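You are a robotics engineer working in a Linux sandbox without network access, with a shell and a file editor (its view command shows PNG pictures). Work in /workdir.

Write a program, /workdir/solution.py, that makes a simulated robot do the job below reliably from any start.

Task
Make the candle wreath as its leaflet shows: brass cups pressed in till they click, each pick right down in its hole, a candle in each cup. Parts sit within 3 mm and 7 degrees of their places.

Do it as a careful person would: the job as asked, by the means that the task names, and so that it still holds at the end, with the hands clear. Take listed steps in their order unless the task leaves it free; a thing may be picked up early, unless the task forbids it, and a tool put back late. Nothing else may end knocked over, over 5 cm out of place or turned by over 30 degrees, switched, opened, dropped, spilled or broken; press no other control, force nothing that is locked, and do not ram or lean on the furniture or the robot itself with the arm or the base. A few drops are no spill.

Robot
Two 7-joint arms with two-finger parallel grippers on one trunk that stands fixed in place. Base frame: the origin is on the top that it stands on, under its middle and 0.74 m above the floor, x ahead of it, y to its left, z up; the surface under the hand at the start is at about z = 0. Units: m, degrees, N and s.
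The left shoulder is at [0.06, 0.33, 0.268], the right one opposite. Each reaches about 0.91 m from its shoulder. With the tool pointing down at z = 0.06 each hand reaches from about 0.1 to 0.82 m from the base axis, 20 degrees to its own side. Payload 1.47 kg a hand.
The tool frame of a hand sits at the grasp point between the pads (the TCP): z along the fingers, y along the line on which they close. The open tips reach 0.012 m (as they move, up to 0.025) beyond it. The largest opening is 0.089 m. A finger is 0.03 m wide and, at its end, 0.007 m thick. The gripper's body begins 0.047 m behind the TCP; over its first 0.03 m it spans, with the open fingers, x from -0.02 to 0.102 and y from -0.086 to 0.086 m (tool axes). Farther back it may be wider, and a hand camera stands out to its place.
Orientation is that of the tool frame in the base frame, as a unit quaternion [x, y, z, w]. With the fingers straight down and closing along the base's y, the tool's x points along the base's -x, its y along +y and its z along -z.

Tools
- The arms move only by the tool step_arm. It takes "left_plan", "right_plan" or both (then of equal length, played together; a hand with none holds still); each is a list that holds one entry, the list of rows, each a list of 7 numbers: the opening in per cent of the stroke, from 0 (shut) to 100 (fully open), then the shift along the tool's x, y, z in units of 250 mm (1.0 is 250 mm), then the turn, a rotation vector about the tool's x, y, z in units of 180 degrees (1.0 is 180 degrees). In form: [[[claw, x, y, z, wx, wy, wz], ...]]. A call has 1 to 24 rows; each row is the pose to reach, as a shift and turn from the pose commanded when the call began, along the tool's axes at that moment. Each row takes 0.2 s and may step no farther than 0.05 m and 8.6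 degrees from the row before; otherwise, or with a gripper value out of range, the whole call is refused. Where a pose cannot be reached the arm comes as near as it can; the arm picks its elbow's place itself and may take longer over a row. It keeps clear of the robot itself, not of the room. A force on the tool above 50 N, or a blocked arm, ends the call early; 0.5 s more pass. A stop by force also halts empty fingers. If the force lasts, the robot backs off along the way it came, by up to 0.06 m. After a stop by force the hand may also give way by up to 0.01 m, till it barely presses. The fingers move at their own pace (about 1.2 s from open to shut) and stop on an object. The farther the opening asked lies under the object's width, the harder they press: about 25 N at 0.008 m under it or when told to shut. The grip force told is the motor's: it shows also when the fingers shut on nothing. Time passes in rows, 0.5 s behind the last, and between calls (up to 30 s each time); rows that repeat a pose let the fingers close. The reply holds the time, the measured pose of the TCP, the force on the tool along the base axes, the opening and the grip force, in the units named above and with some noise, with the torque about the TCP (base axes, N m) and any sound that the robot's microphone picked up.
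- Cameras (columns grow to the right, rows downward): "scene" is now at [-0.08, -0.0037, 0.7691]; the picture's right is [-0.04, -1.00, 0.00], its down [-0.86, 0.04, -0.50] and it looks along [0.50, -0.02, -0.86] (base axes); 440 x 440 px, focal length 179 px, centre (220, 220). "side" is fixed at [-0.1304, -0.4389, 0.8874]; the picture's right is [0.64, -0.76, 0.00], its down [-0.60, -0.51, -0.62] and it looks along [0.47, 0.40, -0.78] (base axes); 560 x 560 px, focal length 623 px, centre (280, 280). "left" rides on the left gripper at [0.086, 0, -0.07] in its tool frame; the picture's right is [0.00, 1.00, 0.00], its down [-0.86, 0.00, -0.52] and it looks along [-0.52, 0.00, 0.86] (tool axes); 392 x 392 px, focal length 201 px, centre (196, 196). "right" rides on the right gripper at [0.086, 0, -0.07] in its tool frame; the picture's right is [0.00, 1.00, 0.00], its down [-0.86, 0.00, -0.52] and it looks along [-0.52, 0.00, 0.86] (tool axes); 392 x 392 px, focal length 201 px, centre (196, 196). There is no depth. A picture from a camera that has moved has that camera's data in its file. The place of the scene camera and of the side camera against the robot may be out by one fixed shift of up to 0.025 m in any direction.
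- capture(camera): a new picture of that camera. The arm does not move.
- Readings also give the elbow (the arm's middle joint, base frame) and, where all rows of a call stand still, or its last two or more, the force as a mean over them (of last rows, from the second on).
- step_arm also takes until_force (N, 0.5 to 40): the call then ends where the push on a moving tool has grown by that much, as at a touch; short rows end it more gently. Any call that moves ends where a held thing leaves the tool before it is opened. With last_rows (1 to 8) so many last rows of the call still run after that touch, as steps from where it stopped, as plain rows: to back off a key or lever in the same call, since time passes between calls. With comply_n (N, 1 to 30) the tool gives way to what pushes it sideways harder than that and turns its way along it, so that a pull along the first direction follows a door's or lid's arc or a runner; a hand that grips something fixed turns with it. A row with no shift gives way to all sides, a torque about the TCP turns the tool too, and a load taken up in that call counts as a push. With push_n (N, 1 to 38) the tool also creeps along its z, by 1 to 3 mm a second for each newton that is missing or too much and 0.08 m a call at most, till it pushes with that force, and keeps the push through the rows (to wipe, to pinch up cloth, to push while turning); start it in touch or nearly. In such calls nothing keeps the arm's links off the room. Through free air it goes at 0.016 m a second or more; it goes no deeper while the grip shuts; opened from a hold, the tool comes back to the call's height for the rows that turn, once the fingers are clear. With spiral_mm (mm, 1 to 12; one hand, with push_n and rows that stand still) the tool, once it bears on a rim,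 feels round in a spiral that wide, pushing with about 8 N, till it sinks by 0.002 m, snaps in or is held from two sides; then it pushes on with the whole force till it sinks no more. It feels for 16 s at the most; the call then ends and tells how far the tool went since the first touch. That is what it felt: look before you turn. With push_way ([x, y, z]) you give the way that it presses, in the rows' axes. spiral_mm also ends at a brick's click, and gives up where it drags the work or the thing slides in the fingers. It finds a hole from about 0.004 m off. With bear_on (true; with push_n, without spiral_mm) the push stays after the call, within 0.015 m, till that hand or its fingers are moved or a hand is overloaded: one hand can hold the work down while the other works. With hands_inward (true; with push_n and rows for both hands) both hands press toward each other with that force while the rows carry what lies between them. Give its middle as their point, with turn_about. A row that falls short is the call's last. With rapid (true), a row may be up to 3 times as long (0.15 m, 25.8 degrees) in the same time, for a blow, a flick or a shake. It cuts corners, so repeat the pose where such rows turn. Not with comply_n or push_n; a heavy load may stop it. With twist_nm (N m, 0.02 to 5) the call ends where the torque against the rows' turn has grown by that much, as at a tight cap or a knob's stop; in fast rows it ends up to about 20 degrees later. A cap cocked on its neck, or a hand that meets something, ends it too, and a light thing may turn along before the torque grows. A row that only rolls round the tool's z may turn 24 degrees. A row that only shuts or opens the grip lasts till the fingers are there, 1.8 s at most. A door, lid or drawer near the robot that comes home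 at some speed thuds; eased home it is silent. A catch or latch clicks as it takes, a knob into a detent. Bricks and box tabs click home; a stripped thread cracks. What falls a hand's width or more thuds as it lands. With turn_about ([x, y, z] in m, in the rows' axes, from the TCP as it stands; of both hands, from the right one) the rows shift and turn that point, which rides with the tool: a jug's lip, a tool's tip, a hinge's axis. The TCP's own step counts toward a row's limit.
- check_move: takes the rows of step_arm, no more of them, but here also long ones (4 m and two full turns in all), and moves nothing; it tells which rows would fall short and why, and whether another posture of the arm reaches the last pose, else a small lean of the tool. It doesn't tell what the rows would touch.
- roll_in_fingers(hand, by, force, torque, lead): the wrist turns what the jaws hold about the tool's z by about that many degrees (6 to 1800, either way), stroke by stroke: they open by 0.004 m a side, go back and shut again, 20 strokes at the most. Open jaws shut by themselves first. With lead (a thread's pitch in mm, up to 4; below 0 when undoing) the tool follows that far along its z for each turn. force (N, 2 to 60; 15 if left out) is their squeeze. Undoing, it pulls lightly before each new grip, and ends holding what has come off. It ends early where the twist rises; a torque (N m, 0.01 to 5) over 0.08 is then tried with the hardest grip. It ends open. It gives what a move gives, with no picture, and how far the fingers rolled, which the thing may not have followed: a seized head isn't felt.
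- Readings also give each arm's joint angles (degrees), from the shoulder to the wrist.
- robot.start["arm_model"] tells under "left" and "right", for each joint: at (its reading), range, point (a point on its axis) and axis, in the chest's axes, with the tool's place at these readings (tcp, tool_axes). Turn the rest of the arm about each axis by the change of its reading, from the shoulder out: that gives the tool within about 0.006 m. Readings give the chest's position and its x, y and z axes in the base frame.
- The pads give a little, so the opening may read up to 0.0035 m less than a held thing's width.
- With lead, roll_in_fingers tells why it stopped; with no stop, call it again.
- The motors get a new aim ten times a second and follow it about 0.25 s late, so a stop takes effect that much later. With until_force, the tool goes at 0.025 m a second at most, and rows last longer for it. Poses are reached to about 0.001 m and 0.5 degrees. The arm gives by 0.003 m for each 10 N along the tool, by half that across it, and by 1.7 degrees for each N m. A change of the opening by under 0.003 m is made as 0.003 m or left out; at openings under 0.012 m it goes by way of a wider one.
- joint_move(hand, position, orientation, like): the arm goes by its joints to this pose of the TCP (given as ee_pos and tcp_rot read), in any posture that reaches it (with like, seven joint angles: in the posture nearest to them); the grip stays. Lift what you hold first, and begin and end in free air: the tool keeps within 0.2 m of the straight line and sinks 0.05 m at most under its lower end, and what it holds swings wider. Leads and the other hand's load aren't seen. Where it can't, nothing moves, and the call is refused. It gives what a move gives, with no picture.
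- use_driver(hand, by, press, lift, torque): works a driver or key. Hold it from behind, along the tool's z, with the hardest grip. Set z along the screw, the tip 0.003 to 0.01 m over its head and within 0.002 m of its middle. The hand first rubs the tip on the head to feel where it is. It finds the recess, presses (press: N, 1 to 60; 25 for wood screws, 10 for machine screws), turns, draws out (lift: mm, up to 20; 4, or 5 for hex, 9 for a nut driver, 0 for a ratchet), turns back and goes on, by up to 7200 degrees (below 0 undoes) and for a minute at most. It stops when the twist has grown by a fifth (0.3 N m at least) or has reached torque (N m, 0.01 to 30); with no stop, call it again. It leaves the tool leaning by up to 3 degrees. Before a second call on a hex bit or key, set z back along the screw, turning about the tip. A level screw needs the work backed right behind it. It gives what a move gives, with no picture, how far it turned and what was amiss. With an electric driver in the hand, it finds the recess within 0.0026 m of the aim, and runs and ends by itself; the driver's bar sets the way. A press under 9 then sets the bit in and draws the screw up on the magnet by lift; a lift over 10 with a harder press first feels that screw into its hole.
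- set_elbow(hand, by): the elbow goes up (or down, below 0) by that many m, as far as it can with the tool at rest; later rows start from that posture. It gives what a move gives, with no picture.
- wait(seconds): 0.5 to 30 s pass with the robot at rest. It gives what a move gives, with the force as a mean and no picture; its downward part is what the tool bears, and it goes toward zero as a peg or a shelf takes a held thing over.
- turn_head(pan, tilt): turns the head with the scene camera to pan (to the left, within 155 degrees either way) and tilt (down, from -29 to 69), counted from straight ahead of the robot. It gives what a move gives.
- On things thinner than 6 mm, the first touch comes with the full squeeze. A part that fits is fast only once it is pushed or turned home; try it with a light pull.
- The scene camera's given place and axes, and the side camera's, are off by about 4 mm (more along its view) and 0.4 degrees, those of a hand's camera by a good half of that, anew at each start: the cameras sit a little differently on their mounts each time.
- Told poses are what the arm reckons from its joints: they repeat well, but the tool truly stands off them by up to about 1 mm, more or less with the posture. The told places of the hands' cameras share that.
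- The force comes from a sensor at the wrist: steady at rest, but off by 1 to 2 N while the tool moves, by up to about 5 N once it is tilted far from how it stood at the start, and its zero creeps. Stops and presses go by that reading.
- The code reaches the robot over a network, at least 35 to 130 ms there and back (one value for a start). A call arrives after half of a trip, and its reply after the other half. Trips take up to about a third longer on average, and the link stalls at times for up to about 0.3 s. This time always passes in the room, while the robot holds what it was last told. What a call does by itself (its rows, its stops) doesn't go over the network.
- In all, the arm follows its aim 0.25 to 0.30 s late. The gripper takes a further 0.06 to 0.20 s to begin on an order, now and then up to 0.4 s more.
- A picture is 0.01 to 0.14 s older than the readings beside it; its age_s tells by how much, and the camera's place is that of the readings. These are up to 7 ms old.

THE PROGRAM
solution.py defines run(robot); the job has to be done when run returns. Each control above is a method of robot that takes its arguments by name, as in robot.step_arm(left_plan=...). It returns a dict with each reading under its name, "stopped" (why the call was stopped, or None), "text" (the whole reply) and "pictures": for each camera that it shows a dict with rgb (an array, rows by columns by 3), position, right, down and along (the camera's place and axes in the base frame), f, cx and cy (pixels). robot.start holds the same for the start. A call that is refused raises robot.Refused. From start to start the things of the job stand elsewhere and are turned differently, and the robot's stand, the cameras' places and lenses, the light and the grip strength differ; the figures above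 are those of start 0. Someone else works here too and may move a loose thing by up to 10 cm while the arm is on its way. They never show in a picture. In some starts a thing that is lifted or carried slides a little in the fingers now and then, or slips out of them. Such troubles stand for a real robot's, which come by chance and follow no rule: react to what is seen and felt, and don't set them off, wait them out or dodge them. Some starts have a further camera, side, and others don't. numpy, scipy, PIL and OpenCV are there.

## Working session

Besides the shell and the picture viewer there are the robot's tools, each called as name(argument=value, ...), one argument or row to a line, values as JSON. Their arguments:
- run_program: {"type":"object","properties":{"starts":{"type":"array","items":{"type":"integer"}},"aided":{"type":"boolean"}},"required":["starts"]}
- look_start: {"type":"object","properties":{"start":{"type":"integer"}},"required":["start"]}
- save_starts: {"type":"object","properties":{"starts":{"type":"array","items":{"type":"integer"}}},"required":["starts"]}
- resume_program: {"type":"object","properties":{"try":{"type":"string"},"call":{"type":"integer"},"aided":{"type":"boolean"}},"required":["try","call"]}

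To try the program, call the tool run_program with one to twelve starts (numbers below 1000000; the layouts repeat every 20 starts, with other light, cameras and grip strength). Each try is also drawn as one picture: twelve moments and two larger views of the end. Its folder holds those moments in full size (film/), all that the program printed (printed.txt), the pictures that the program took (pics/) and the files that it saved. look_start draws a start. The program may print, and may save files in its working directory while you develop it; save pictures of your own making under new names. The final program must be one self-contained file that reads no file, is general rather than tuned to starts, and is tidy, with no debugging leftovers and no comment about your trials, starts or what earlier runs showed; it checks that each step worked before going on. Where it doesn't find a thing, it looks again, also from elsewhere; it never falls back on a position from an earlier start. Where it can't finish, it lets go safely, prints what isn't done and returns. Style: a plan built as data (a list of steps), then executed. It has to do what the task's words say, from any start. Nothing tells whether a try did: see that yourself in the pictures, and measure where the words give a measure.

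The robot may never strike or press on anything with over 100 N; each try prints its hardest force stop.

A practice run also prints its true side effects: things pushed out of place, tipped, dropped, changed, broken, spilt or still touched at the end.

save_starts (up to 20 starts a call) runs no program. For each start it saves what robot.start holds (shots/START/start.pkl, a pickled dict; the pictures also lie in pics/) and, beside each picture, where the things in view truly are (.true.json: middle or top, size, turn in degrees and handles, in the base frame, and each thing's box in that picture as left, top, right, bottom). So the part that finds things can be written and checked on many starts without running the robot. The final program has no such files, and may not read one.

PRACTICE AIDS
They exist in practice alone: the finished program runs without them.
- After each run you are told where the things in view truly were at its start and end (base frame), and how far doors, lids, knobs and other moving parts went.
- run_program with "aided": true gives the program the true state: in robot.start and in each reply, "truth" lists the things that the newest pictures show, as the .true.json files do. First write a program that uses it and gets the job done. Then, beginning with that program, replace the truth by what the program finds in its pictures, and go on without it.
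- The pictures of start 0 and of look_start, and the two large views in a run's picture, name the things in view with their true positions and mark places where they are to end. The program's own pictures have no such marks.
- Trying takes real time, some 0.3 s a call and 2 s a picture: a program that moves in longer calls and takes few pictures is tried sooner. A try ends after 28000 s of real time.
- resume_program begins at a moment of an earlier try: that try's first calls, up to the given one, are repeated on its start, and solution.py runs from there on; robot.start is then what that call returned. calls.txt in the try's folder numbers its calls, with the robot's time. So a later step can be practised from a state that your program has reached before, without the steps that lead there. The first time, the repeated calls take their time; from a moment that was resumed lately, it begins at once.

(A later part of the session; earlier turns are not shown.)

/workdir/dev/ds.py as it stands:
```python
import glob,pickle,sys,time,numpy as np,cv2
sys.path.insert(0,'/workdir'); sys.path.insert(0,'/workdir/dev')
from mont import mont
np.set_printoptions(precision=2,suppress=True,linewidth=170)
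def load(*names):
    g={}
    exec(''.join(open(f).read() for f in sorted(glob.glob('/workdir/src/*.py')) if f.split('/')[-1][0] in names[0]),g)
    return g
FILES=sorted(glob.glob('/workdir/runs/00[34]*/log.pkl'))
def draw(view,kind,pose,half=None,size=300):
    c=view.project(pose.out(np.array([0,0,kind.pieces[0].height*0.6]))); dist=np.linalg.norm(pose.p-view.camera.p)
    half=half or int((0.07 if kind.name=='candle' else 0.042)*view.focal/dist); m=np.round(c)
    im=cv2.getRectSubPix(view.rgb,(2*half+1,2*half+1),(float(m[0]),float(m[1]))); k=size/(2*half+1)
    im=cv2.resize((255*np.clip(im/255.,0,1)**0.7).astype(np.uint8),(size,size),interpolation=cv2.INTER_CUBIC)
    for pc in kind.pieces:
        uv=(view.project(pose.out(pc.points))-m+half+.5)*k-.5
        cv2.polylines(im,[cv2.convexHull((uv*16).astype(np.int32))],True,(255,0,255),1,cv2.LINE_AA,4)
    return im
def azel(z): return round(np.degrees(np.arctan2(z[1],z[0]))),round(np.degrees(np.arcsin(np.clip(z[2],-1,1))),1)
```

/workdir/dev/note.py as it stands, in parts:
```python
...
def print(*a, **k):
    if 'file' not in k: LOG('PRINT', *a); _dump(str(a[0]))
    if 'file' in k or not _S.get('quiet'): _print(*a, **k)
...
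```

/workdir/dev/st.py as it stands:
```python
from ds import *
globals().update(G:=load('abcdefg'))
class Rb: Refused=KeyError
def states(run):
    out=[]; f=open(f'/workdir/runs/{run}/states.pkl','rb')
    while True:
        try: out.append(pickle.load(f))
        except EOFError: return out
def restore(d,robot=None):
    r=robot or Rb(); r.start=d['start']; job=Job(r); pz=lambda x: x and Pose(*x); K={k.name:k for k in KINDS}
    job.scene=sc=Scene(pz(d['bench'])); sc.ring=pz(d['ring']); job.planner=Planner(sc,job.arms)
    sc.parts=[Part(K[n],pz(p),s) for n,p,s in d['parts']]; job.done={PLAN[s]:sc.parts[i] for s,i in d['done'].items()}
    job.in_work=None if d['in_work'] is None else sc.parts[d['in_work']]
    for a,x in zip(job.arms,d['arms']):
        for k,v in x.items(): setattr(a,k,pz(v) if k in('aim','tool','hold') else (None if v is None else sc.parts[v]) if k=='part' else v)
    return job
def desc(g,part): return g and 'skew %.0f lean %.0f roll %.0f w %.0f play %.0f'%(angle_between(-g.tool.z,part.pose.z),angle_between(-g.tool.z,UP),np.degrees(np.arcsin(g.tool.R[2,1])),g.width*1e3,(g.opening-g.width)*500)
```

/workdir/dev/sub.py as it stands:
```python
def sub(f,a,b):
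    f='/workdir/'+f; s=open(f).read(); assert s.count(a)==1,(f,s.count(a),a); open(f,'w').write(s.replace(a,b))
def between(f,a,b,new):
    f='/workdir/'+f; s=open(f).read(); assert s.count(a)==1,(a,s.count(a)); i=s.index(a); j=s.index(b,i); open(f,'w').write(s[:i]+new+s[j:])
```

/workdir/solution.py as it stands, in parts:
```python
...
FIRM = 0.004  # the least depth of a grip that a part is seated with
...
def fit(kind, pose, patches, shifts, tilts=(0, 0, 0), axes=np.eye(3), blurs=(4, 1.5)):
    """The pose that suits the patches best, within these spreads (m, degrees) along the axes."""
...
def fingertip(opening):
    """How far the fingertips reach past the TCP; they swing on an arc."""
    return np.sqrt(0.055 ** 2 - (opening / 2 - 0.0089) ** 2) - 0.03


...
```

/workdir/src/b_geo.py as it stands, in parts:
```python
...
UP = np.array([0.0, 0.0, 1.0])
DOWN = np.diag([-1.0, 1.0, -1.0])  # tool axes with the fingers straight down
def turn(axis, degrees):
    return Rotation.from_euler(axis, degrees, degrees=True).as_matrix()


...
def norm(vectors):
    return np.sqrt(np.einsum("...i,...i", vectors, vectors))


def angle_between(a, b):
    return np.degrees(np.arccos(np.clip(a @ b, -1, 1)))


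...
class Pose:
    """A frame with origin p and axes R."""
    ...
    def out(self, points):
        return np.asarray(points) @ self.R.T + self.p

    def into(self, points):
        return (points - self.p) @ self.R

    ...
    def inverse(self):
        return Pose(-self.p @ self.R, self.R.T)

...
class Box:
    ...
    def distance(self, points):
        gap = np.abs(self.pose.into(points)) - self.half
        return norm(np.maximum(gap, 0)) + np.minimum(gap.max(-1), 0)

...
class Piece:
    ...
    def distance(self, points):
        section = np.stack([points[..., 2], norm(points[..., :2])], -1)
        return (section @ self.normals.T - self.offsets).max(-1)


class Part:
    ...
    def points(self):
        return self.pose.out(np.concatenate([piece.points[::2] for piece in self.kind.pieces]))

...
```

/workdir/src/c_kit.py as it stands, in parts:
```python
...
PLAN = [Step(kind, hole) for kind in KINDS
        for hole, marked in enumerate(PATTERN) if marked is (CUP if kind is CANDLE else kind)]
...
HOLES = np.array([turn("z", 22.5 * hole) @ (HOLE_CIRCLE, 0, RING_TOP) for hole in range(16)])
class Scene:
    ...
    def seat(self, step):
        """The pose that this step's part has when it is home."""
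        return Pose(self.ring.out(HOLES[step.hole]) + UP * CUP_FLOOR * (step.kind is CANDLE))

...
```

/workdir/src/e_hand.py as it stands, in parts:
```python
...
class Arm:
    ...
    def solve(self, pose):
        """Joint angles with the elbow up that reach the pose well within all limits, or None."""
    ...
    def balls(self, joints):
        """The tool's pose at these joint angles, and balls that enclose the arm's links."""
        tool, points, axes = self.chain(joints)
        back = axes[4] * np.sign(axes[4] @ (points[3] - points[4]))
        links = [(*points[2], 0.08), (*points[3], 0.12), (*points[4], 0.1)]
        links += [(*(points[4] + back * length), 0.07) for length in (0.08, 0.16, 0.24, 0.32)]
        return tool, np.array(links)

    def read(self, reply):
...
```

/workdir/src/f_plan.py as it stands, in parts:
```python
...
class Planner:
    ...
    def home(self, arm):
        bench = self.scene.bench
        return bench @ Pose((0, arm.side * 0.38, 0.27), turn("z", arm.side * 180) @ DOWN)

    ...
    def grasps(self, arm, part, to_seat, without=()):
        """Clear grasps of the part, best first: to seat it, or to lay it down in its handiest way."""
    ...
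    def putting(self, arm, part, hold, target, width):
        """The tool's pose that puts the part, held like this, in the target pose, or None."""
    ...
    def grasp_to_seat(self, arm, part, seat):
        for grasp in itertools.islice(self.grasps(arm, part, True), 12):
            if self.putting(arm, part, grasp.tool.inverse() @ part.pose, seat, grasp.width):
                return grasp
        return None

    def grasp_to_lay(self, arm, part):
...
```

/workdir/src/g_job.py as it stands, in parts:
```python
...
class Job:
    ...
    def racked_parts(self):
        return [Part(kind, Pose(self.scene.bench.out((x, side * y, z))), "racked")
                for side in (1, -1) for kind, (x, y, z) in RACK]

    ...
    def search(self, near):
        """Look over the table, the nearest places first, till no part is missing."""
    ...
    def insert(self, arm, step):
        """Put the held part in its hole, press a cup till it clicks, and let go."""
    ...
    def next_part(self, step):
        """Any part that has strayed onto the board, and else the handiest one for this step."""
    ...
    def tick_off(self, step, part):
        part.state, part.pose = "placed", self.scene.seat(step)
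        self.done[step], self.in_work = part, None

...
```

```bash
cd /workdir; export OMP_NUM_THREADS=1; cat > dev/t47.py <<'E'
from st import *
import glob,re
rows=[]
for f in glob.glob('/workdir/runs/01[2345]*/moves.txt'):
    run=f.split('/')[-2]
    try: d=states(run)[-1]
    except Exception: continue
    job=restore(d); L=open(f).read().split('\n')
    if run.startswith('013') or run.startswith('012'): print(run,job.scene.bench.p.round(3),round(job.scene.bench.yaw,1))
    for a,b in zip(L,L[1:]):
        m=re.search(r'got \(.*?\) \[(.*?)\]',b)
        if m and ('right' in a or 'left' in a):
            arm=job.arms['right' in a]
            q=np.radians([float(x) for x in m.group(1).split()]); tool,links=arm.balls(q)
            D=min(bx.distance(links[2,:3]) for bx in job.scene.boxes[8:])
            rows.append((D,np.degrees(q[3]),run,a[:60],b[:90]))
for r in sorted(rows)[:14]: print('%.3f %.0f'%r[:2],*r[2:])
E
python dev/t47.py; head -c 1500 runs/015_start25/moves.txt
```

```text
013_start31 [0.33 0.09 0.  ] -0.1
013_start22 [0.38 0.04 0.  ] 0.0
012_start30 [ 0.33 -0.01  0.  ] 0.2
012_start35 [0.38 0.03 0.  ] -0.1
013_start20 [ 0.33 -0.01  0.  ] 0.0
012_start26 [0.38 0.04 0.  ] 0.2
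012_start23 [ 0.33 -0.07  0.  ] 0.0
012_start25 [ 0.33 -0.12  0.  ] -0.1
013_start34 [0.38 0.04 0.  ] -0.2
012_start33 [0.38 0.04 0.  ] -0.1
013_start32 [0.38 0.09 0.  ] 0.0
013_start39 [ 0.38 -0.07  0.  ] 0.1
012_start21 [0.38 0.04 0.  ] -0.1
013_start37 [0.38 0.04 0.  ] -0.1
013_start29 [ 0.38 -0.07  0.  ] -0.2
013_start36 [ 0.38 -0.07  0.  ] 0.1
012_start28 [ 0.33 -0.01  0.  ] 0.0
013_start27 [0.38 0.04 0.  ] 0.1
0.090 172 013_start27 [149 270] jump left to (354.7 337.5 122.6) like [ 17 -33   0 [149 270]    got (354.9 337.2 122.9) [ 15 -33   2 172 -58  42 127] 
0.092 167 014_start30 [76 137] jump right to (316.5 -124.5 157.3) like [ 52 -33    [76 137]    got (316.4 -124.8 157.8) [ 52 -34   1 167 -52  39 -82] 
0.092 167 014_start30 [111 205] jump right to (316.9 -124.6 157.3) like [ 52 -33   [111 205]    got (317.2 -125.0 157.3) [ 50 -33   2 167 -51  39 -82] 
0.095 166 013_start39 [113 198] jump left to (352.2 428.1 177.4) like [ -45  -35   [113 198]    got (352.1 428.5 177.2) [ -44  -35   -1  166   56   57 -116] 
0.097 166 014_start30 [103 188] jump right to (317.1 -124.7 157.3) like [ 52 -33   [103 188]    got (316.9 -124.4 157.3) [ 51 -33   1 166 -52  39 -82] 
0.097 166 014_start23 [248 434] jump right to (315.8 -169.8 154.8) like [ 53 -34   [248 434]    got (315.5 -169.5 154.8) [ 52 -34   1 166 -48  50 -70] 
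0.097 166 014_start23 [275 486] jump right to (315.7 -169.4 154.8) like [ 53 -34   [275 486]    got (315.9 -169.3 154.7) [ 52 -34   1 166 -48  50 -71] 
0.097 166 014_start23 [302 536] jump right to (315.7 -169.4 154.8) like [ 53 -34   [302 536]    got (315.5 -168.6 154.8) [ 52 -34   1 166 -47  50 -70] 
0.101 167 013_start39 [178 321] jump right to (316.4 -557.3 137.0) like [ -57  -26 [178 321]    got (315.9 -557.5 136.6) [ -60  -26    2  167   77   40 -122] 
0.101 165 014_start23 [361 648] jump right to (318.7 -174.7 160.4) like [  39  -37 [361 648]    got (318.6 -174.3 160.0) [  40  -37    0  165  -22   45 -109] 
0.101 168 013_start20 [404 730] jump right to (322.9 -508.4 91.2) like [-53 -18    [404 730]    got (322.4 -508.7 91.5) [-50 -18  -3 168  78  40  56] 
0.101 165 012_start30 [656 1227] jump left to (366.5 372.5 234.3) like [-45 -41    [656 1227]    got (366.0 372.6 234.6) [-42 -42  -2 165  62  70 -89] 
0.102 165 014_start30 [117 217] jump right to (320.6 -121.2 172.8) like [ 53 -34   [117 217]    got (320.4 -121.3 172.6) [ 52 -35   1 165 -49  41 -85] 
0.103 165 012_start35 [373 706] jump left to (253.7 131.8 108.0) like [ 46 -28   0 [373 706]    got (254.2 131.8 108.0) [ 43 -28   3 165   2  43 128] 
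[1 0] jump left to (423.4 139.9 310.7) like [ 20 -13   8 117  -1  76 -61] [0.7072, -0.7064, -0.0113, -0.0275]
[1 0]    got (423.4 139.9 310.2) [ 17 -13  11 117  -1  76 -62] 
[2 4] jump left to (344.0 255.0 270.0) like [ 15 -37   0 142   0  74  15] [1.0, -0.0, 0.0, 0.0]
[2 4]    got (343.6 255.8 270.0) [ 14 -37   1 142   0  74  14] 
[3 6] jump right to (365.3 -441.5 304.9) like [-44 -34  18 133  11  78  59] [-0.7051, 0.7089, -0.0106, 0.0106]
[3 6]    got (365.3 -441.4 305.0) [-42 -33  17 133  10  78  60] 
[4 9] jump right to (344.0 -505.0 270.0) like [-32 -28   0 137   0  72 -32] [1.0, 0.0, 0.0, 0.0]
[4 9]    got (344.3 -505.0 269.9) [-29 -28  -2 136  -1  72 -31] 
[5 11] jump left to (384.4 107.8 233.8) like [ 34 -15   0 131   0  63  79] [0.9239, 0.3826, -0.0005, 0.0008]
[5 11]    got (384.6 107.8 233.5) [ 34 -15   0 131   0  63  79] 
[6 13] jump left to (344.0 -61.9 156.6) like [ 54   7   0 120   0  52 144] [0.7071, 0.7071, 0.0, 0.0]
[6 13]    got (343.9 -62.2 156.7) [ 52   8   3 120   0  53 144] 
[8 16] jump left to (397.1 -125.0 156.6) like [ 53  22   0 100   0  58  53] [1.0, -0.0, 0.0, 0.0]
[8 16]    got (397.3 -124.9 156.6) [ 54  22   0 100   0  58  54] 
[10 18] jump left to (355.2 -228.2 207.9) like [ 62  33   0  74   0  73 -18] [0.766, -0.6428, 0.0, 0.0]
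[10 18]    got (355.5 -227.9 207.8) [ 61  34   2  74  -1  73 -17] 
[12 21] jump left to (296.9 -144.0 156.6) like [ 63  15   0 110   0  55 -82] [-0.3007, 0.9537, 0.0, 0.0]
[12 21]    got (296.8 -144.0 157.0) [ 61  15   
```

```bash
cd /workdir; ls runs/015_start25 runs/015_start25/film | head -50; cat dev/note.py | head -120
```

```text
runs/015_start25:
calls.txt
exam.pkl
film
film.png
fits0.png
fits1.png
fits2.png
fits3.png
log.txt
moves.txt
pics
printed.txt
solution.py
states.pkl

runs/015_start25/film:
00_0s.png
01_55s.png
02_99s.png
03_166s.png
04_236s.png
05_368s.png
06_508s.png
07_743s.png
08_874s.png
09_1078s.png
10_1263s.png
11_1499s.png


# ---- development log
import time as _time, os as _os
_S = {'n': 0, 'ims': []}
def _mm(v): return '(' + ' '.join('%.1f' % x for x in np.array(v) * 1e3) + ')'
def _ae(z): return 'az%d el%.1f' % (np.degrees(np.arctan2(z[1], z[0])), np.degrees(np.arcsin(np.clip(z[2], -1, 1))))
def _draw(view, kind, pose, tag, size=200):
    c = view.project(pose.out(np.array([0, 0, kind.pieces[0].height * 0.6]))); dist = norm(pose.p - view.camera.p)
    half = int((0.06 if kind.name == 'candle' else 0.042) * view.focal / dist); m = np.round(c)
    im = cv2.getRectSubPix(view.rgb, (2 * half + 1, 2 * half + 1), (float(m[0]), float(m[1]))); k = size / (2 * half + 1)
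    im = cv2.resize((255 * np.clip(im / 255., 0, 1) ** 0.7).astype(np.uint8), (size, size), interpolation=cv2.INTER_CUBIC)
    for pc in kind.pieces:
        uv = (view.project(pose.out(pc.points)) - m + half + .5) * k - .5
        cv2.polylines(im, [cv2.convexHull((uv * 16).astype(np.int32))], True, (255, 0, 255), 1, cv2.LINE_AA, 4)
    cv2.putText(im, '%s %s' % (_S.get('step', ''), tag), (2, 12), 0, 0.45, (255, 0, 0)); _S['ims'].append(im)
def _truth(part):
    T = [t for t in _S.get('truth') or [] if t['name'].split()[-2:][0] in part.kind.name or part.kind.name in t['name']]
    if not T: return ''
    c = part.pose.out(UP * {'candle': 0.046, 'sunflower pick': 0.011}.get(part.kind.name, 0.0168))
    t = min(T, key=lambda t: norm(np.array(t['centre']) - c))
    return ' TRUE-est %s tilt %s' % (_mm(np.array(t['centre']) - c), t.get('tilt'))
def _save():
    ims = _S['ims']
    for n in range(0, len(ims), 40):
        b = ims[n:n + 40]; b = b + [b[0] * 0] * (-len(b) % 8)
        cv2.imwrite('fits%d.png' % (n // 40), np.vstack([np.hstack(b[i:i + 8]) for i in range(0, len(b), 8)])[..., ::-1])
class _Spy:
    def __init__(s, r): s._r = r
    def __getattr__(s, k):
        f = getattr(s._r, k)
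        if k in ('start', 'Refused'): return f
        def g(**kw):
            _S['n'] += 1
            if k == 'joint_move': _mv('jump %s to %s like %s' % (kw['hand'], _mm(kw['position']), np.round(kw['like']).astype(int)), kw['orientation'] and np.round(kw['orientation'], 4).tolist())
            try: r = f(**kw)
            except Exception as e: _mv('   refused', e); _S['n'] -= 1; raise
            if k == 'joint_move': _mv('   got', _mm(r[kw['hand'] + '_ee_pos']), np.round(r[kw['hand'] + '_joint angles']).astype(int), r.get('stopped') or '')
            _S['t'] = r.get('t', _S.get('t')); _S['last'] = r if 't' in r and k != 'capture' else _S.get('last')
            if k == 'capture': _S['truth'] = r.get('truth'); _S.setdefault('truths', []).append(r.get('truth'))
            if r.get('heard') or (r.get('stopped') and kw.get('until_force', 99) > 5.5 and 'spiral_mm' not in kw): LOG('   !', k, kw.get('until_force'), 'heard', r.get('heard'), 'stopped', str(r.get('stopped'))[:110])
            return r
        return g
def LOG(*a):
    with open('log.txt', 'a') as f: print('[%d %.0f]' % (_S['n'], _S.get('t') or 0), *a, file=f)
def _mv(*a):
    with open('moves.txt', 'a') as f: print('[%d %.0f]' % (_S['n'], _S.get('t') or 0), *a, file=f)
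def _dump(tag):
    import pickle
    job = _S.get('job')
    if not job or not job.scene: return
    sc = job.scene; pz = lambda p: p and (p.p, p.R); ix = lambda p: sc.parts.index(p) if p in sc.parts else None
    d = dict(tag=tag, call=_S['n'], step=_S.get('step'), start={k: v for k, v in job.robot.start.items() if k != 'pictures'}, bench=pz(sc.bench), ring=pz(sc.ring),
             parts=[(p.kind.name, pz(p.pose), p.state) for p in sc.parts], done={PLAN.index(s): ix(p) for s, p in job.done.items()}, in_work=ix(job.in_work),
             arms=[dict(camera_error=a.camera_error, white=a.white, aim=pz(a.aim), tool=pz(a.tool), hold=pz(a.hold), jaws=a.jaws, opening=a.opening, joints=a.joints, part=ix(a.part), width=getattr(a, 'width', 0)) for a in job.arms])
    with open('states.pkl', 'ab') as f: pickle.dump(d, f)
class _Stop(BaseException): pass
def NOTE(what, *a):
    if what == 'step' and PLAN.index(a[0]) >= _S.get('until', 99): raise _Stop()
    if what == 'attempt': return _dump('attempt')
    job = _S.get('job'); B = job.scene.bench if job and job.scene else None
    F = lambda arm: _S['last'][arm.name + '_ft_force']
    if what == 'start': _S['job'] = a[0]
    elif what == 'step': _S['step'] = PLAN.index(a[0]); LOG('== step', _S['step'], a[0].kind.name, a[0].hole)
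    elif what == 'examine':
        LOG('examine', a[0].name, _mm(B.into(a[1].p)), _ae(a[1].z), '%.2f %.2f' % a[2], _truth(Part(a[0], a[1])))
        for v in a[3]: _draw(v, a[0], a[1], 'examine')
        if _S.get('keep'):
            import pickle
            pz = lambda p: (p.p, p.R)
            with open('exam.pkl', 'ab') as f: pickle.dump(dict(call=_S['n'], kind=a[0].name, pose=pz(a[1]), q=tuple(a[2]), point=a[4], truth=_S.get('truths', [])[-3:], bench=pz(B), ring=pz(job.scene.ring),
                parts=[(p.kind.name, pz(p.pose), p.state) for p in job.scene.parts], views=[dict(rgb=v.rgb.round().astype(np.uint8), told=pz(v.told), camera=pz(v.camera), focal=v.focal, middle=v.middle, white=v.white, hand=[(pz(b.pose), b.half) for b in v.hand]) for v in a[3]]), f)
    elif what in ('pick', 'check'):
        LOG(what, a[0].state, _mm(B.into(a[1].p)), 'moved', _mm(a[1].p - a[0].pose.p), '%.2f %.2f' % a[2], _truth(Part(a[0].kind, a[1]))); _draw(a[3], a[0].kind, a[1], what)
    elif what == 'grip': LOG('grip', a[0].name, 'opening', a[0].opening, 'skew %.0f lean %.0f' % (angle_between(-a[0].tool.z, a[1].pose.z), angle_between(-a[0].tool.z, UP)), 'depth %.1f' % ((fingertip(a[0].opening) - a[0].tool.into(a[1].pose.out(UP * min(a[1].kind.grips, key=lambda g: abs(g.width - a[0].opening) * 10 + abs(a[0].tool.into(a[1].pose.out(UP * g.height))[0])).height))[2]) * 1e3), 'F', F(a[0]))
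    elif what == 'hand':
        LOG('hand', 'moved', _mm(a[0].tool.R.T @ (a[2].out(UP * a[1].kind.pieces[0].height) - a[1].centre)), 'tilt %.1f' % angle_between(a[2].z, a[1].pose.z), '%.2f %.2f' % a[3], 'op', a[0].opening, _truth(Part(a[1].kind, a[2]))); _draw(a[4], a[1].kind, a[2], what)
    elif what == 'seat': LOG('seat', a[1] and _mm((a[1].out(HOLES[a[0]]) - job.scene.ring.out(HOLES[a[0]]))[:2]), a[1] and 'yaw %.2f' % (a[1].yaw - B.yaw))
    elif what in ('touch', 'press', 'wiggle', 'spiral_mm'): LOG(what, 'at', _mm(a[0].tool.p - a[1].p), 'F', F(a[0]), bool(_S['last']['stopped']))
    elif what == 'lay': LOG('lay', _mm(B.into(a[1].pose.p)), _ae(a[1].pose.z), 'off %.1f' % ((a[0].tool.p - a[2].p)[2] * 1e3), 'lean %.0f' % angle_between(-a[0].tool.z, UP), 'F', F(a[0]))
    elif what == 'end': LOG('end', len(job.done))
    elif what == 'inspect':
        M = [match(a[1].kind, a[1].pose, [Patch(v, job.scene, a[1])]) for v in a[2]]; LOG('inspect', a[0].kind.name, a[0].hole, ' '.join('%.2f/%.2f' % m for m in M))
    elif what == 'trouble':
        if not isinstance(a[0], Setback):
            import traceback; LOG('EXCEPTION', traceback.format_exc())
    elif what == 'stem': LOG('stem %.2f %.2f' % a[0])
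    else: LOG(what, *a)
_run = run
_print = print
def print(*a, **k):
    if 'file' not in k: LOG('PRINT', *a); _dump(str(a[0]))
    if 'file' in k or not _S.get('quiet'): _print(*a, **k)
def run(robot):
    try: _run(_Spy(robot))
    except _Stop: pass
    except Exception:
        import traceback; LOG(traceback.format_exc()); raise
    finally: _save()
```

```bash
cd /workdir; grep -A8 "step 18" runs/012_start25/log.txt | cut -c1-150 | head -30; grep -A6 -E "step (2|6|7|10|13|15) " runs/015_start25/log.txt | grep -E "step|grip|touch" | cut -c1-150; python - <<'E'
import sys; sys.path.insert(0,'dev')
from st import *
d=states('015_start25')[-1]; job=restore(d); arm=job.arms[1]
print(arm.points.round(3)); print(arm.end.p.round(3)); print(np.degrees(arm.zero))
for z in (0.107,0.06):
  for h in (8,9,10,11,12):
    P=Pose(job.scene.ring.out(HOLES[h])*(1,1,0)+UP*z,DOWN@turn('z',90)); q=arm.solve(P)
    if q is None: print(z,h,None); continue
    tool,links=arm.balls(q); print(z,h,np.degrees(q).round(),links[2].round(3),[round(bx.distance(links[2,:3]),3) for bx in job.scene.boxes[8:]], norm(links[2,:3]-(0.06,-0.33,0.268)).round(3))
E
```

```text
[780 1485] == step 18 candle 10
[780 1485] PRINT Hole 10: there is no way to take the candle.
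[780 1485] == step 18 candle 10
[787 1499] examine candle (104.5 -280.0 94.3) az-91 el-89.6 0.94 0.95  TRUE-est (0.4 0.4 6.7) tilt 0
[787 1499] PRINT Hole 10: there is no way to take the candle.
[787 1499] == step 18 candle 10
[793 1509] examine candle (104.3 -280.1 94.4) az-42 el-89.8 0.94 0.95  TRUE-est (0.4 0.3 6.6) tilt 0
[793 1509] PRINT Hole 10: there is no way to take the candle.
[793 1509] == step 18 candle 10
[800 1522] examine candle (104.4 -280.0 94.3) az131 el-89.9 0.94 0.95  TRUE-est (0.5 0.1 6.7) tilt 0
[800 1522] PRINT Hole 10: there is no way to take the candle.
[800 1522] == step 18 candle 10
[807 1536] examine candle (104.4 -280.1 94.5) az108 el-89.9 0.94 0.95  TRUE-est (0.5 0.1 6.5) tilt 0
[807 1536] PRINT Hole 10: there is no way to take the candle.
[807 1536] == step 18 candle 10
[814 1549] examine candle (104.5 -280.0 94.4) az-34 el-89.9 0.94 0.95  TRUE-est (0.3 0.2 6.6) tilt 0
[814 1549] PRINT Hole 10: there is no way to take the candle.
[816 1558] PRINT Not done: the brass cup at hole 14.
[816 1558] PRINT Not done: the eucalyptus pick at hole 13.
[816 1558] PRINT Not done: the sunflower pick at hole 8.
[816 1558] PRINT Not done: the pompom pick at hole 12.
[816 1558] PRINT Not done: the candle at hole 10.
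[816 1558] PRINT Not done: the candle at hole 14.
[96 184] == step 2 brass cup 10
[104 199] grip right opening 0.0292 skew 6 lean 5 depth 9.9 F [0.1, 0.3, 0.0]
[120 229] == step 2 brass cup 10
[126 242] grip right opening 0.0292 skew 12 lean 11 depth 9.9 F [-0.1, 0.0, -0.1]
[143 275] == step 2 brass cup 10
[149 286] grip right opening 0.0292 skew 12 lean 33 depth 7.9 F [-0.4, -0.4, 0.3]
[156 303] touch at (-0.2 0.2 2.4) F [-0.3, 0.2, 0.6] True
[157 306]    ! step_arm 18 heard snap stopped stopped in row 9 (right hand): the force on the tool changed by as much as was asked; the commanded pose
[287 555] == step 6 boxwood pick 11
[293 565] grip right opening 0.0359 skew 18 lean 18 depth 9.2 F [0.2, -0.4, -0.1]
[298 578] touch at (0.5 0.0 0.6) F [0.0, 0.1, 0.4] True
[301 581] == step 7 boxwood pick 15
[309 595] grip left opening 0.0357 skew 24 lean 46 depth 9.1 F [-0.1, -0.3, 0.6]
[313 603]    ! step_arm None heard thud stopped None
[314 604] == step 7 boxwood pick 15
[333 641] grip right opening 0.0389 skew 137 lean 0 depth 9.3 F [0.3, -0.1, -0.1]
[350 675] == step 7 boxwood pick 15
[358 691] grip right opening 0.0357 skew 30 lean 41 depth 9.3 F [0.1, 0.0, 0.0]
[365 704] touch at (0.2 -0.2 17.1) F [0.2, -0.2, 0.6] True
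[401 774] == step 10 eucalyptus pick 9
[408 788] grip right opening 0.0363 skew 36 lean 36 depth 8.7 F [0.4, 0.6, -0.6]
[426 822] == step 10 eucalyptus pick 9
[433 836] grip right opening 0.0363 skew 36 lean 36 depth 8.9 F [1.1, 0.5, 0.0]
[450 869] == step 10 eucalyptus pick 9
[456 881] grip right opening 0.0367 skew 42 lean 27 depth 9.6 F [0.3, 0.6, -0.3]
[462 893] touch at (0.3 -0.2 19.5) F [-0.1, 0.4, 0.0] True
[500 970] == step 13 sunflower pick 8
[508 985] grip left opening 0.0389 skew 0 lean 0 depth 7.8 F [-0.4, 0.0, 0.6]
[513 1000] touch at (0.1 -0.8 1.2) F [0.0, -0.2, 0.4] True
[530 1032] == step 15 pompom pick 12
[537 1043] grip right opening 0.0367 skew 0 lean 0 depth 9.3 F [-0.1, 0.3, -0.2]
[542 1055] touch at (1.1 0.0 16.4) F [1.2, -0.4, -1.2] True
[[ 0.06 -0.33  0.27]
 [ 0.06 -0.33  0.27]
 [-0.04 -0.18  0.5 ]
 [ 0.   -0.19  0.52]
 [ 0.32 -0.33  0.56]
 [ 0.32 -0.33  0.56]
 [ 0.38 -0.37  0.46]]
[ 0.38 -0.37  0.31]
[-55.84 -39.01  35.56 130.34  21.62  83.54 150.64]
0.107 8 [ 53. -30.   0. 167.  -0.  44. -37.] [ 0.17 -0.18  0.35  0.1 ] [np.float64(0.227), np.float64(0.191), np.float64(0.44), np.float64(0.097)] 0.209
0.107 9 [ 46. -38.   0. 171.  -0.  47. -44.] [ 0.17 -0.21  0.35  0.1 ] [np.float64(0.247), np.float64(0.219), np.float64(0.475), np.float64(0.069)] 0.185
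0.107 10 [ 35. -40.   0. 172.  -0.  48. -55.] [ 0.19 -0.24  0.35  0.1 ] [np.float64(0.268), np.float64(0.248), np.float64(0.502), np.float64(0.068)] 0.18
0.107 11 [ 26. -34.   0. 169.  -0.  45. -64.] [ 0.22 -0.25  0.35  0.1 ] [np.float64(0.287), np.float64(0.277), np.float64(0.52), np.float64(0.093)] 0.197
0.107 12 [ 21. -24.   0. 162.  -0.  42. -69.] [ 0.26 -0.25  0.35  0.1 ] [np.float64(0.306), np.float64(0.306), np.float64(0.53), np.float64(0.132)] 0.23
0.06 8 [ 53. -20.   0. 169.  -0.  31. -37.] [ 0.17 -0.18  0.31  0.1 ] [np.float64(0.191), np.float64(0.191), np.float64(0.439), np.float64(0.094)] 0.194
0.06 9 None
0.06 10 None
0.06 11 [ 26. -23.   0. 172.  -0.  32. -64.] [ 0.22 -0.25  0.31  0.1 ] [np.float64(0.26), np.float64(0.277), np.float64(0.519), np.float64(0.09)] 0.182
0.06 12 [ 21. -15.   0. 165.  -0.  30. -69.] [ 0.26 -0.25  0.31  0.1 ] [np.float64(0.28), np.float64(0.306), np.float64(0.53), np.float64(0.129)] 0.217
```

View /workdir/runs/015_start25/film/11_1499s.png

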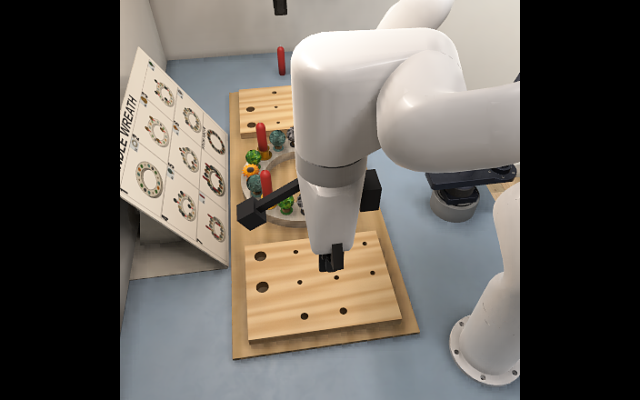

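```bash
cd /workdir/dev; export OMP_NUM_THREADS=1; python - <<'E'
from sub import *
sub('f_plan.py','''        for grasp in itertools.islice(self.grasps(arm, part, True), 12):
            if self.putting(arm, part, grasp.tool.inverse() @ part.pose, seat, grasp.width):
                return grasp
        return None
''','''        tried = []
        for grasp in self.grasps(arm, part, True):
            hold = grasp.tool.inverse() @ part.pose
            if all(norm(hold.p - other.p) > 0.0005 for other in tried):
                tried.append(hold)
                if self.putting(arm, part, hold, seat, grasp.width):
                    return grasp
        return None
''')
E
cd ..; cat > dev/t48.py <<'E'
from st import *
import glob,sys,time
base=states('015_start25')[0]
benches={}
for f in sorted(glob.glob('/workdir/runs/01[2345]*/states.pkl')):
    run=f.split('/')[-2]
    try: d=states(run)[-1]
    except Exception: continue
    benches[int(run.split('start')[1])%20]=d['bench']
print({k:v[0][:2].round(3).tolist() for k,v in sorted(benches.items())})
seen=[]
for k,b in sorted(benches.items()):
    if any(norm(b[0]-s)<0.008 for s in seen): continue
    seen.append(b[0])
    d=dict(base); d['bench']=d['ring']=b; job=restore(d); job.done={}; job.scene.parts=job.racked_parts(); out=[]; t=time.time()
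    for a in job.arms:
        a.joints=a.solve(job.planner.home(a)); a.tool=job.planner.home(a); a.part=None
    for step in PLAN:
        part=job.next_part(step); arm=job.arms[0 if job.scene.bench.into(part.centre)[1]>0 else 1]
        g=job.planner.grasp_to_seat(arm,part,job.scene.seat(step))
        out.append('%s%d:%s'%(step.kind.name[:2],step.hole,'XXXX' if not g else '%.0f'%angle_between(-g.tool.z,UP)))
        job.tick_off(step,part)
    print(k,b[0][:2].round(2),' '.join(out),'%.0fs'%(time.time()-t),flush=True)
E
python dev/t48.py
```

```text
{0: [0.33, -0.015], 1: [0.38, 0.035], 2: [0.38, 0.035], 3: [0.33, -0.064], 4: [0.38, 0.035], 5: [0.33, -0.115], 6: [0.38, 0.035], 7: [0.381, 0.036], 8: [0.33, -0.015], 9: [0.38, -0.065], 10: [0.329, -0.015], 11: [0.33, 0.085], 12: [0.38, 0.085], 13: [0.38, 0.035], 14: [0.379, 0.036], 15: [0.38, 0.034], 16: [0.379, -0.065], 17: [0.379, 0.035], 18: [0.38, 0.085], 19: [0.38, -0.065]}
0 [ 0.33 -0.02] br2:0 br6:6 br10:6 br14:0 bo3:18 bo7:18 bo11:18 bo15:18 eu1:0 eu5:6 eu9:6 eu13:6 su0:0 su8:0 po4:0 po12:0 ca2:0 ca6:0 ca10:0 ca14:0 3s
1 [0.38 0.03] br2:0 br6:0 br10:0 br14:0 bo3:12 bo7:12 bo11:6 bo15:12 eu1:0 eu5:0 eu9:0 eu13:0 su0:0 su8:0 po4:0 po12:0 ca2:0 ca6:0 ca10:0 ca14:0 3s
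3 [ 0.33 -0.06] br2:0 br6:6 br10:6 br14:0 bo3:12 bo7:18 bo11:18 bo15:18 eu1:0 eu5:6 eu9:6 eu13:6 su0:0 su8:0 po4:0 po12:0 ca2:0 ca6:0 ca10:XXXX ca14:0 7s
5 [ 0.33 -0.12] br2:0 br6:6 br10:XXXX br14:0 bo3:0 bo7:12 bo11:18 bo15:18 eu1:0 eu5:0 eu9:XXXX eu13:6 su0:0 su8:0 po4:0 po12:0 ca2:0 ca6:0 ca10:XXXX ca14:0 8s
9 [ 0.38 -0.07] br2:0 br6:0 br10:0 br14:0 bo3:0 bo7:6 bo11:12 bo15:12 eu1:0 eu5:0 eu9:0 eu13:0 su0:0 su8:0 po4:0 po12:0 ca2:0 ca6:0 ca10:0 ca14:0 2s
11 [0.33 0.09] br2:0 br6:6 br10:6 br14:0 bo3:18 bo7:18 bo11:6 bo15:18 eu1:6 eu5:6 eu9:0 eu13:0 su0:0 su8:0 po4:0 po12:0 ca2:0 ca6:XXXX ca10:0 ca14:0 6s
12 [0.38 0.09] br2:0 br6:0 br10:0 br14:0 bo3:12 bo7:12 bo11:0 bo15:6 eu1:0 eu5:0 eu9:0 eu13:0 su0:0 su8:0 po4:0 po12:0 ca2:0 ca6:0 ca10:0 ca14:0 3sTraceback (most recent call last):
  File "<stdin>", line 2, in <module>
  File "/workdir/dev/sub.py", line 2, in sub
    f='/workdir/'+f; s=open(f).read(); assert s.count(a)==1,(f,s.count(a),a); open(f,'w').write(s.replace(a,b))
                       ~~~~^^^
FileNotFoundError: [Errno 2] No such file or directory: '/workdir/f_plan.py'
```

```bash
cd /workdir/dev; export OMP_NUM_THREADS=1; python - <<'E'
from sub import *
sub('src/f_plan.py','''        for grasp in itertools.islice(self.grasps(arm, part, True), 12):
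            if self.putting(arm, part, grasp.tool.inverse() @ part.pose, seat, grasp.width):
                return grasp
        return None
''','''        tried = []
        for grasp in self.grasps(arm, part, True):
            hold = grasp.tool.inverse() @ part.pose
            if all(norm(hold.p - other.p) > 0.0005 for other in tried):
                tried.append(hold)
                if self.putting(arm, part, hold, seat, grasp.width):
                    return grasp
        return None
''')
E
cd ..; python dev/t48.py
```

```text
{0: [0.33, -0.015], 1: [0.38, 0.035], 2: [0.38, 0.035], 3: [0.33, -0.064], 4: [0.38, 0.035], 5: [0.33, -0.115], 6: [0.38, 0.035], 7: [0.381, 0.036], 8: [0.33, -0.015], 9: [0.38, -0.065], 10: [0.329, -0.015], 11: [0.33, 0.085], 12: [0.38, 0.085], 13: [0.38, 0.035], 14: [0.379, 0.036], 15: [0.38, 0.034], 16: [0.379, -0.065], 17: [0.379, 0.035], 18: [0.38, 0.085], 19: [0.38, -0.065]}
0 [ 0.33 -0.02] br2:0 br6:6 br10:6 br14:0 bo3:18 bo7:18 bo11:18 bo15:18 eu1:0 eu5:6 eu9:6 eu13:6 su0:0 su8:0 po4:0 po12:0 ca2:0 ca6:0 ca10:0 ca14:0 3s
1 [0.38 0.03] br2:0 br6:0 br10:0 br14:0 bo3:12 bo7:12 bo11:6 bo15:12 eu1:0 eu5:0 eu9:0 eu13:0 su0:0 su8:0 po4:0 po12:0 ca2:0 ca6:0 ca10:0 ca14:0 3s
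3 [ 0.33 -0.06] br2:0 br6:6 br10:6 br14:0 bo3:12 bo7:18 bo11:18 bo15:18 eu1:0 eu5:6 eu9:6 eu13:6 su0:0 su8:0 po4:0 po12:0 ca2:0 ca6:0 ca10:6 ca14:0 4s
5 [ 0.33 -0.12] br2:0 br6:6 br10:12 br14:0 bo3:0 bo7:12 bo11:18 bo15:18 eu1:0 eu5:0 eu9:12 eu13:6 su0:0 su8:0 po4:0 po12:0 ca2:0 ca6:0 ca10:12 ca14:0 6s
9 [ 0.38 -0.07] br2:0 br6:0 br10:0 br14:0 bo3:0 bo7:6 bo11:12 bo15:12 eu1:0 eu5:0 eu9:0 eu13:0 su0:0 su8:0 po4:0 po12:0 ca2:0 ca6:0 ca10:0 ca14:0 2s
11 [0.33 0.09] br2:0 br6:6 br10:6 br14:0 bo3:18 bo7:18 bo11:6 bo15:18 eu1:6 eu5:6 eu9:0 eu13:0 su0:0 su8:0 po4:0 po12:0 ca2:0 ca6:6 ca10:0 ca14:0 3s
12 [0.38 0.09] br2:0 br6:0 br10:0 br14:0 bo3:12 bo7:12 bo11:0 bo15:6 eu1:0 eu5:0 eu9:0 eu13:0 su0:0 su8:0 po4:0 po12:0 ca2:0 ca6:0 ca10:0 ca14:0 2s
```

```bash
cd /workdir; cat build.sh; ./build.sh final; wc -l solution.py; awk 'length>120' solution.py | wc -l; awk 'length>115' solution.py; python -m pyflakes solution.py 2>&1 | head; grep -n "NOTE\|open(\|truth" solution.py; python -c "import ast;ast.parse(open('solution.py').read())"
```

```text
#!/bin/bash
# dev build: with the development log; "final": without
cd /workdir
if [ "$1" = final ]; then cat src/*.py | grep -v '^ *NOTE(' > solution.py; else cat src/*.py dev/note.py $1 > solution.py; fi
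python -c "import ast;ast.parse(open('solution.py').read())" && wc -l solution.py
1452 solution.py
1452 solution.py
1
        manners = [(4 * n + 250 * (grip.depths[0] - depth) + 600 * max(FIRM - depth, 0) + abs(slide) / 0.008 + tight,
            return np.any((abs(x) < 0.0175) & (abs(y) > grasp.width / 2 + 0.0005) & (z < fingertip(grasp.width) + 0.002))
        spreads = ((0.0015, 0.0015, 0), (0, 0, 0)) if part.state == "racked" else ((0.001, 0.001, 0.0004), (1, 1, 1))
python3.13: No module named pyflakes
```

```bash
cd /workdir/dev; python - <<'E'
from sub import *
sub('src/f_plan.py','''        manners = [(4 * n + 250 * (grip.depths[0] - depth) + 600 * max(FIRM - depth, 0) + abs(slide) / 0.008 + tight,
                    grip, depth, slide, 0.004 if tight else 0.008)
''','''        manners = [(4 * n + 250 * (grip.depths[0] - depth) + 600 * max(FIRM - depth, 0) + 125 * abs(slide)
                    + tight, grip, depth, slide, 0.004 if tight else 0.008)
''')
sub('src/f_plan.py','''            return np.any((abs(x) < 0.0175) & (abs(y) > grasp.width / 2 + 0.0005) & (z < fingertip(grasp.width) + 0.002))
''','''            between = (abs(x) < 0.0175) & (z < fingertip(grasp.width) + 0.002)
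            return np.any(between & (abs(y) > grasp.width / 2 + 0.0005))
''')
sub('src/g_job.py','''        spreads = ((0.0015, 0.0015, 0), (0, 0, 0)) if part.state == "racked" else ((0.001, 0.001, 0.0004), (1, 1, 1))
        pose = fit(part.kind, part.pose, patches, *spreads)
''','''        if part.state == "racked":
            pose = fit(part.kind, part.pose, patches, (0.0015, 0.0015, 0))
        else:
            pose = fit(part.kind, part.pose, patches, (0.001, 0.001, 0.0004), (1, 1, 1))
''')
E
cd ..; ./build.sh final; awk 'length>115' solution.py; cp -r src src_v4
```

```text
1455 solution.py
```

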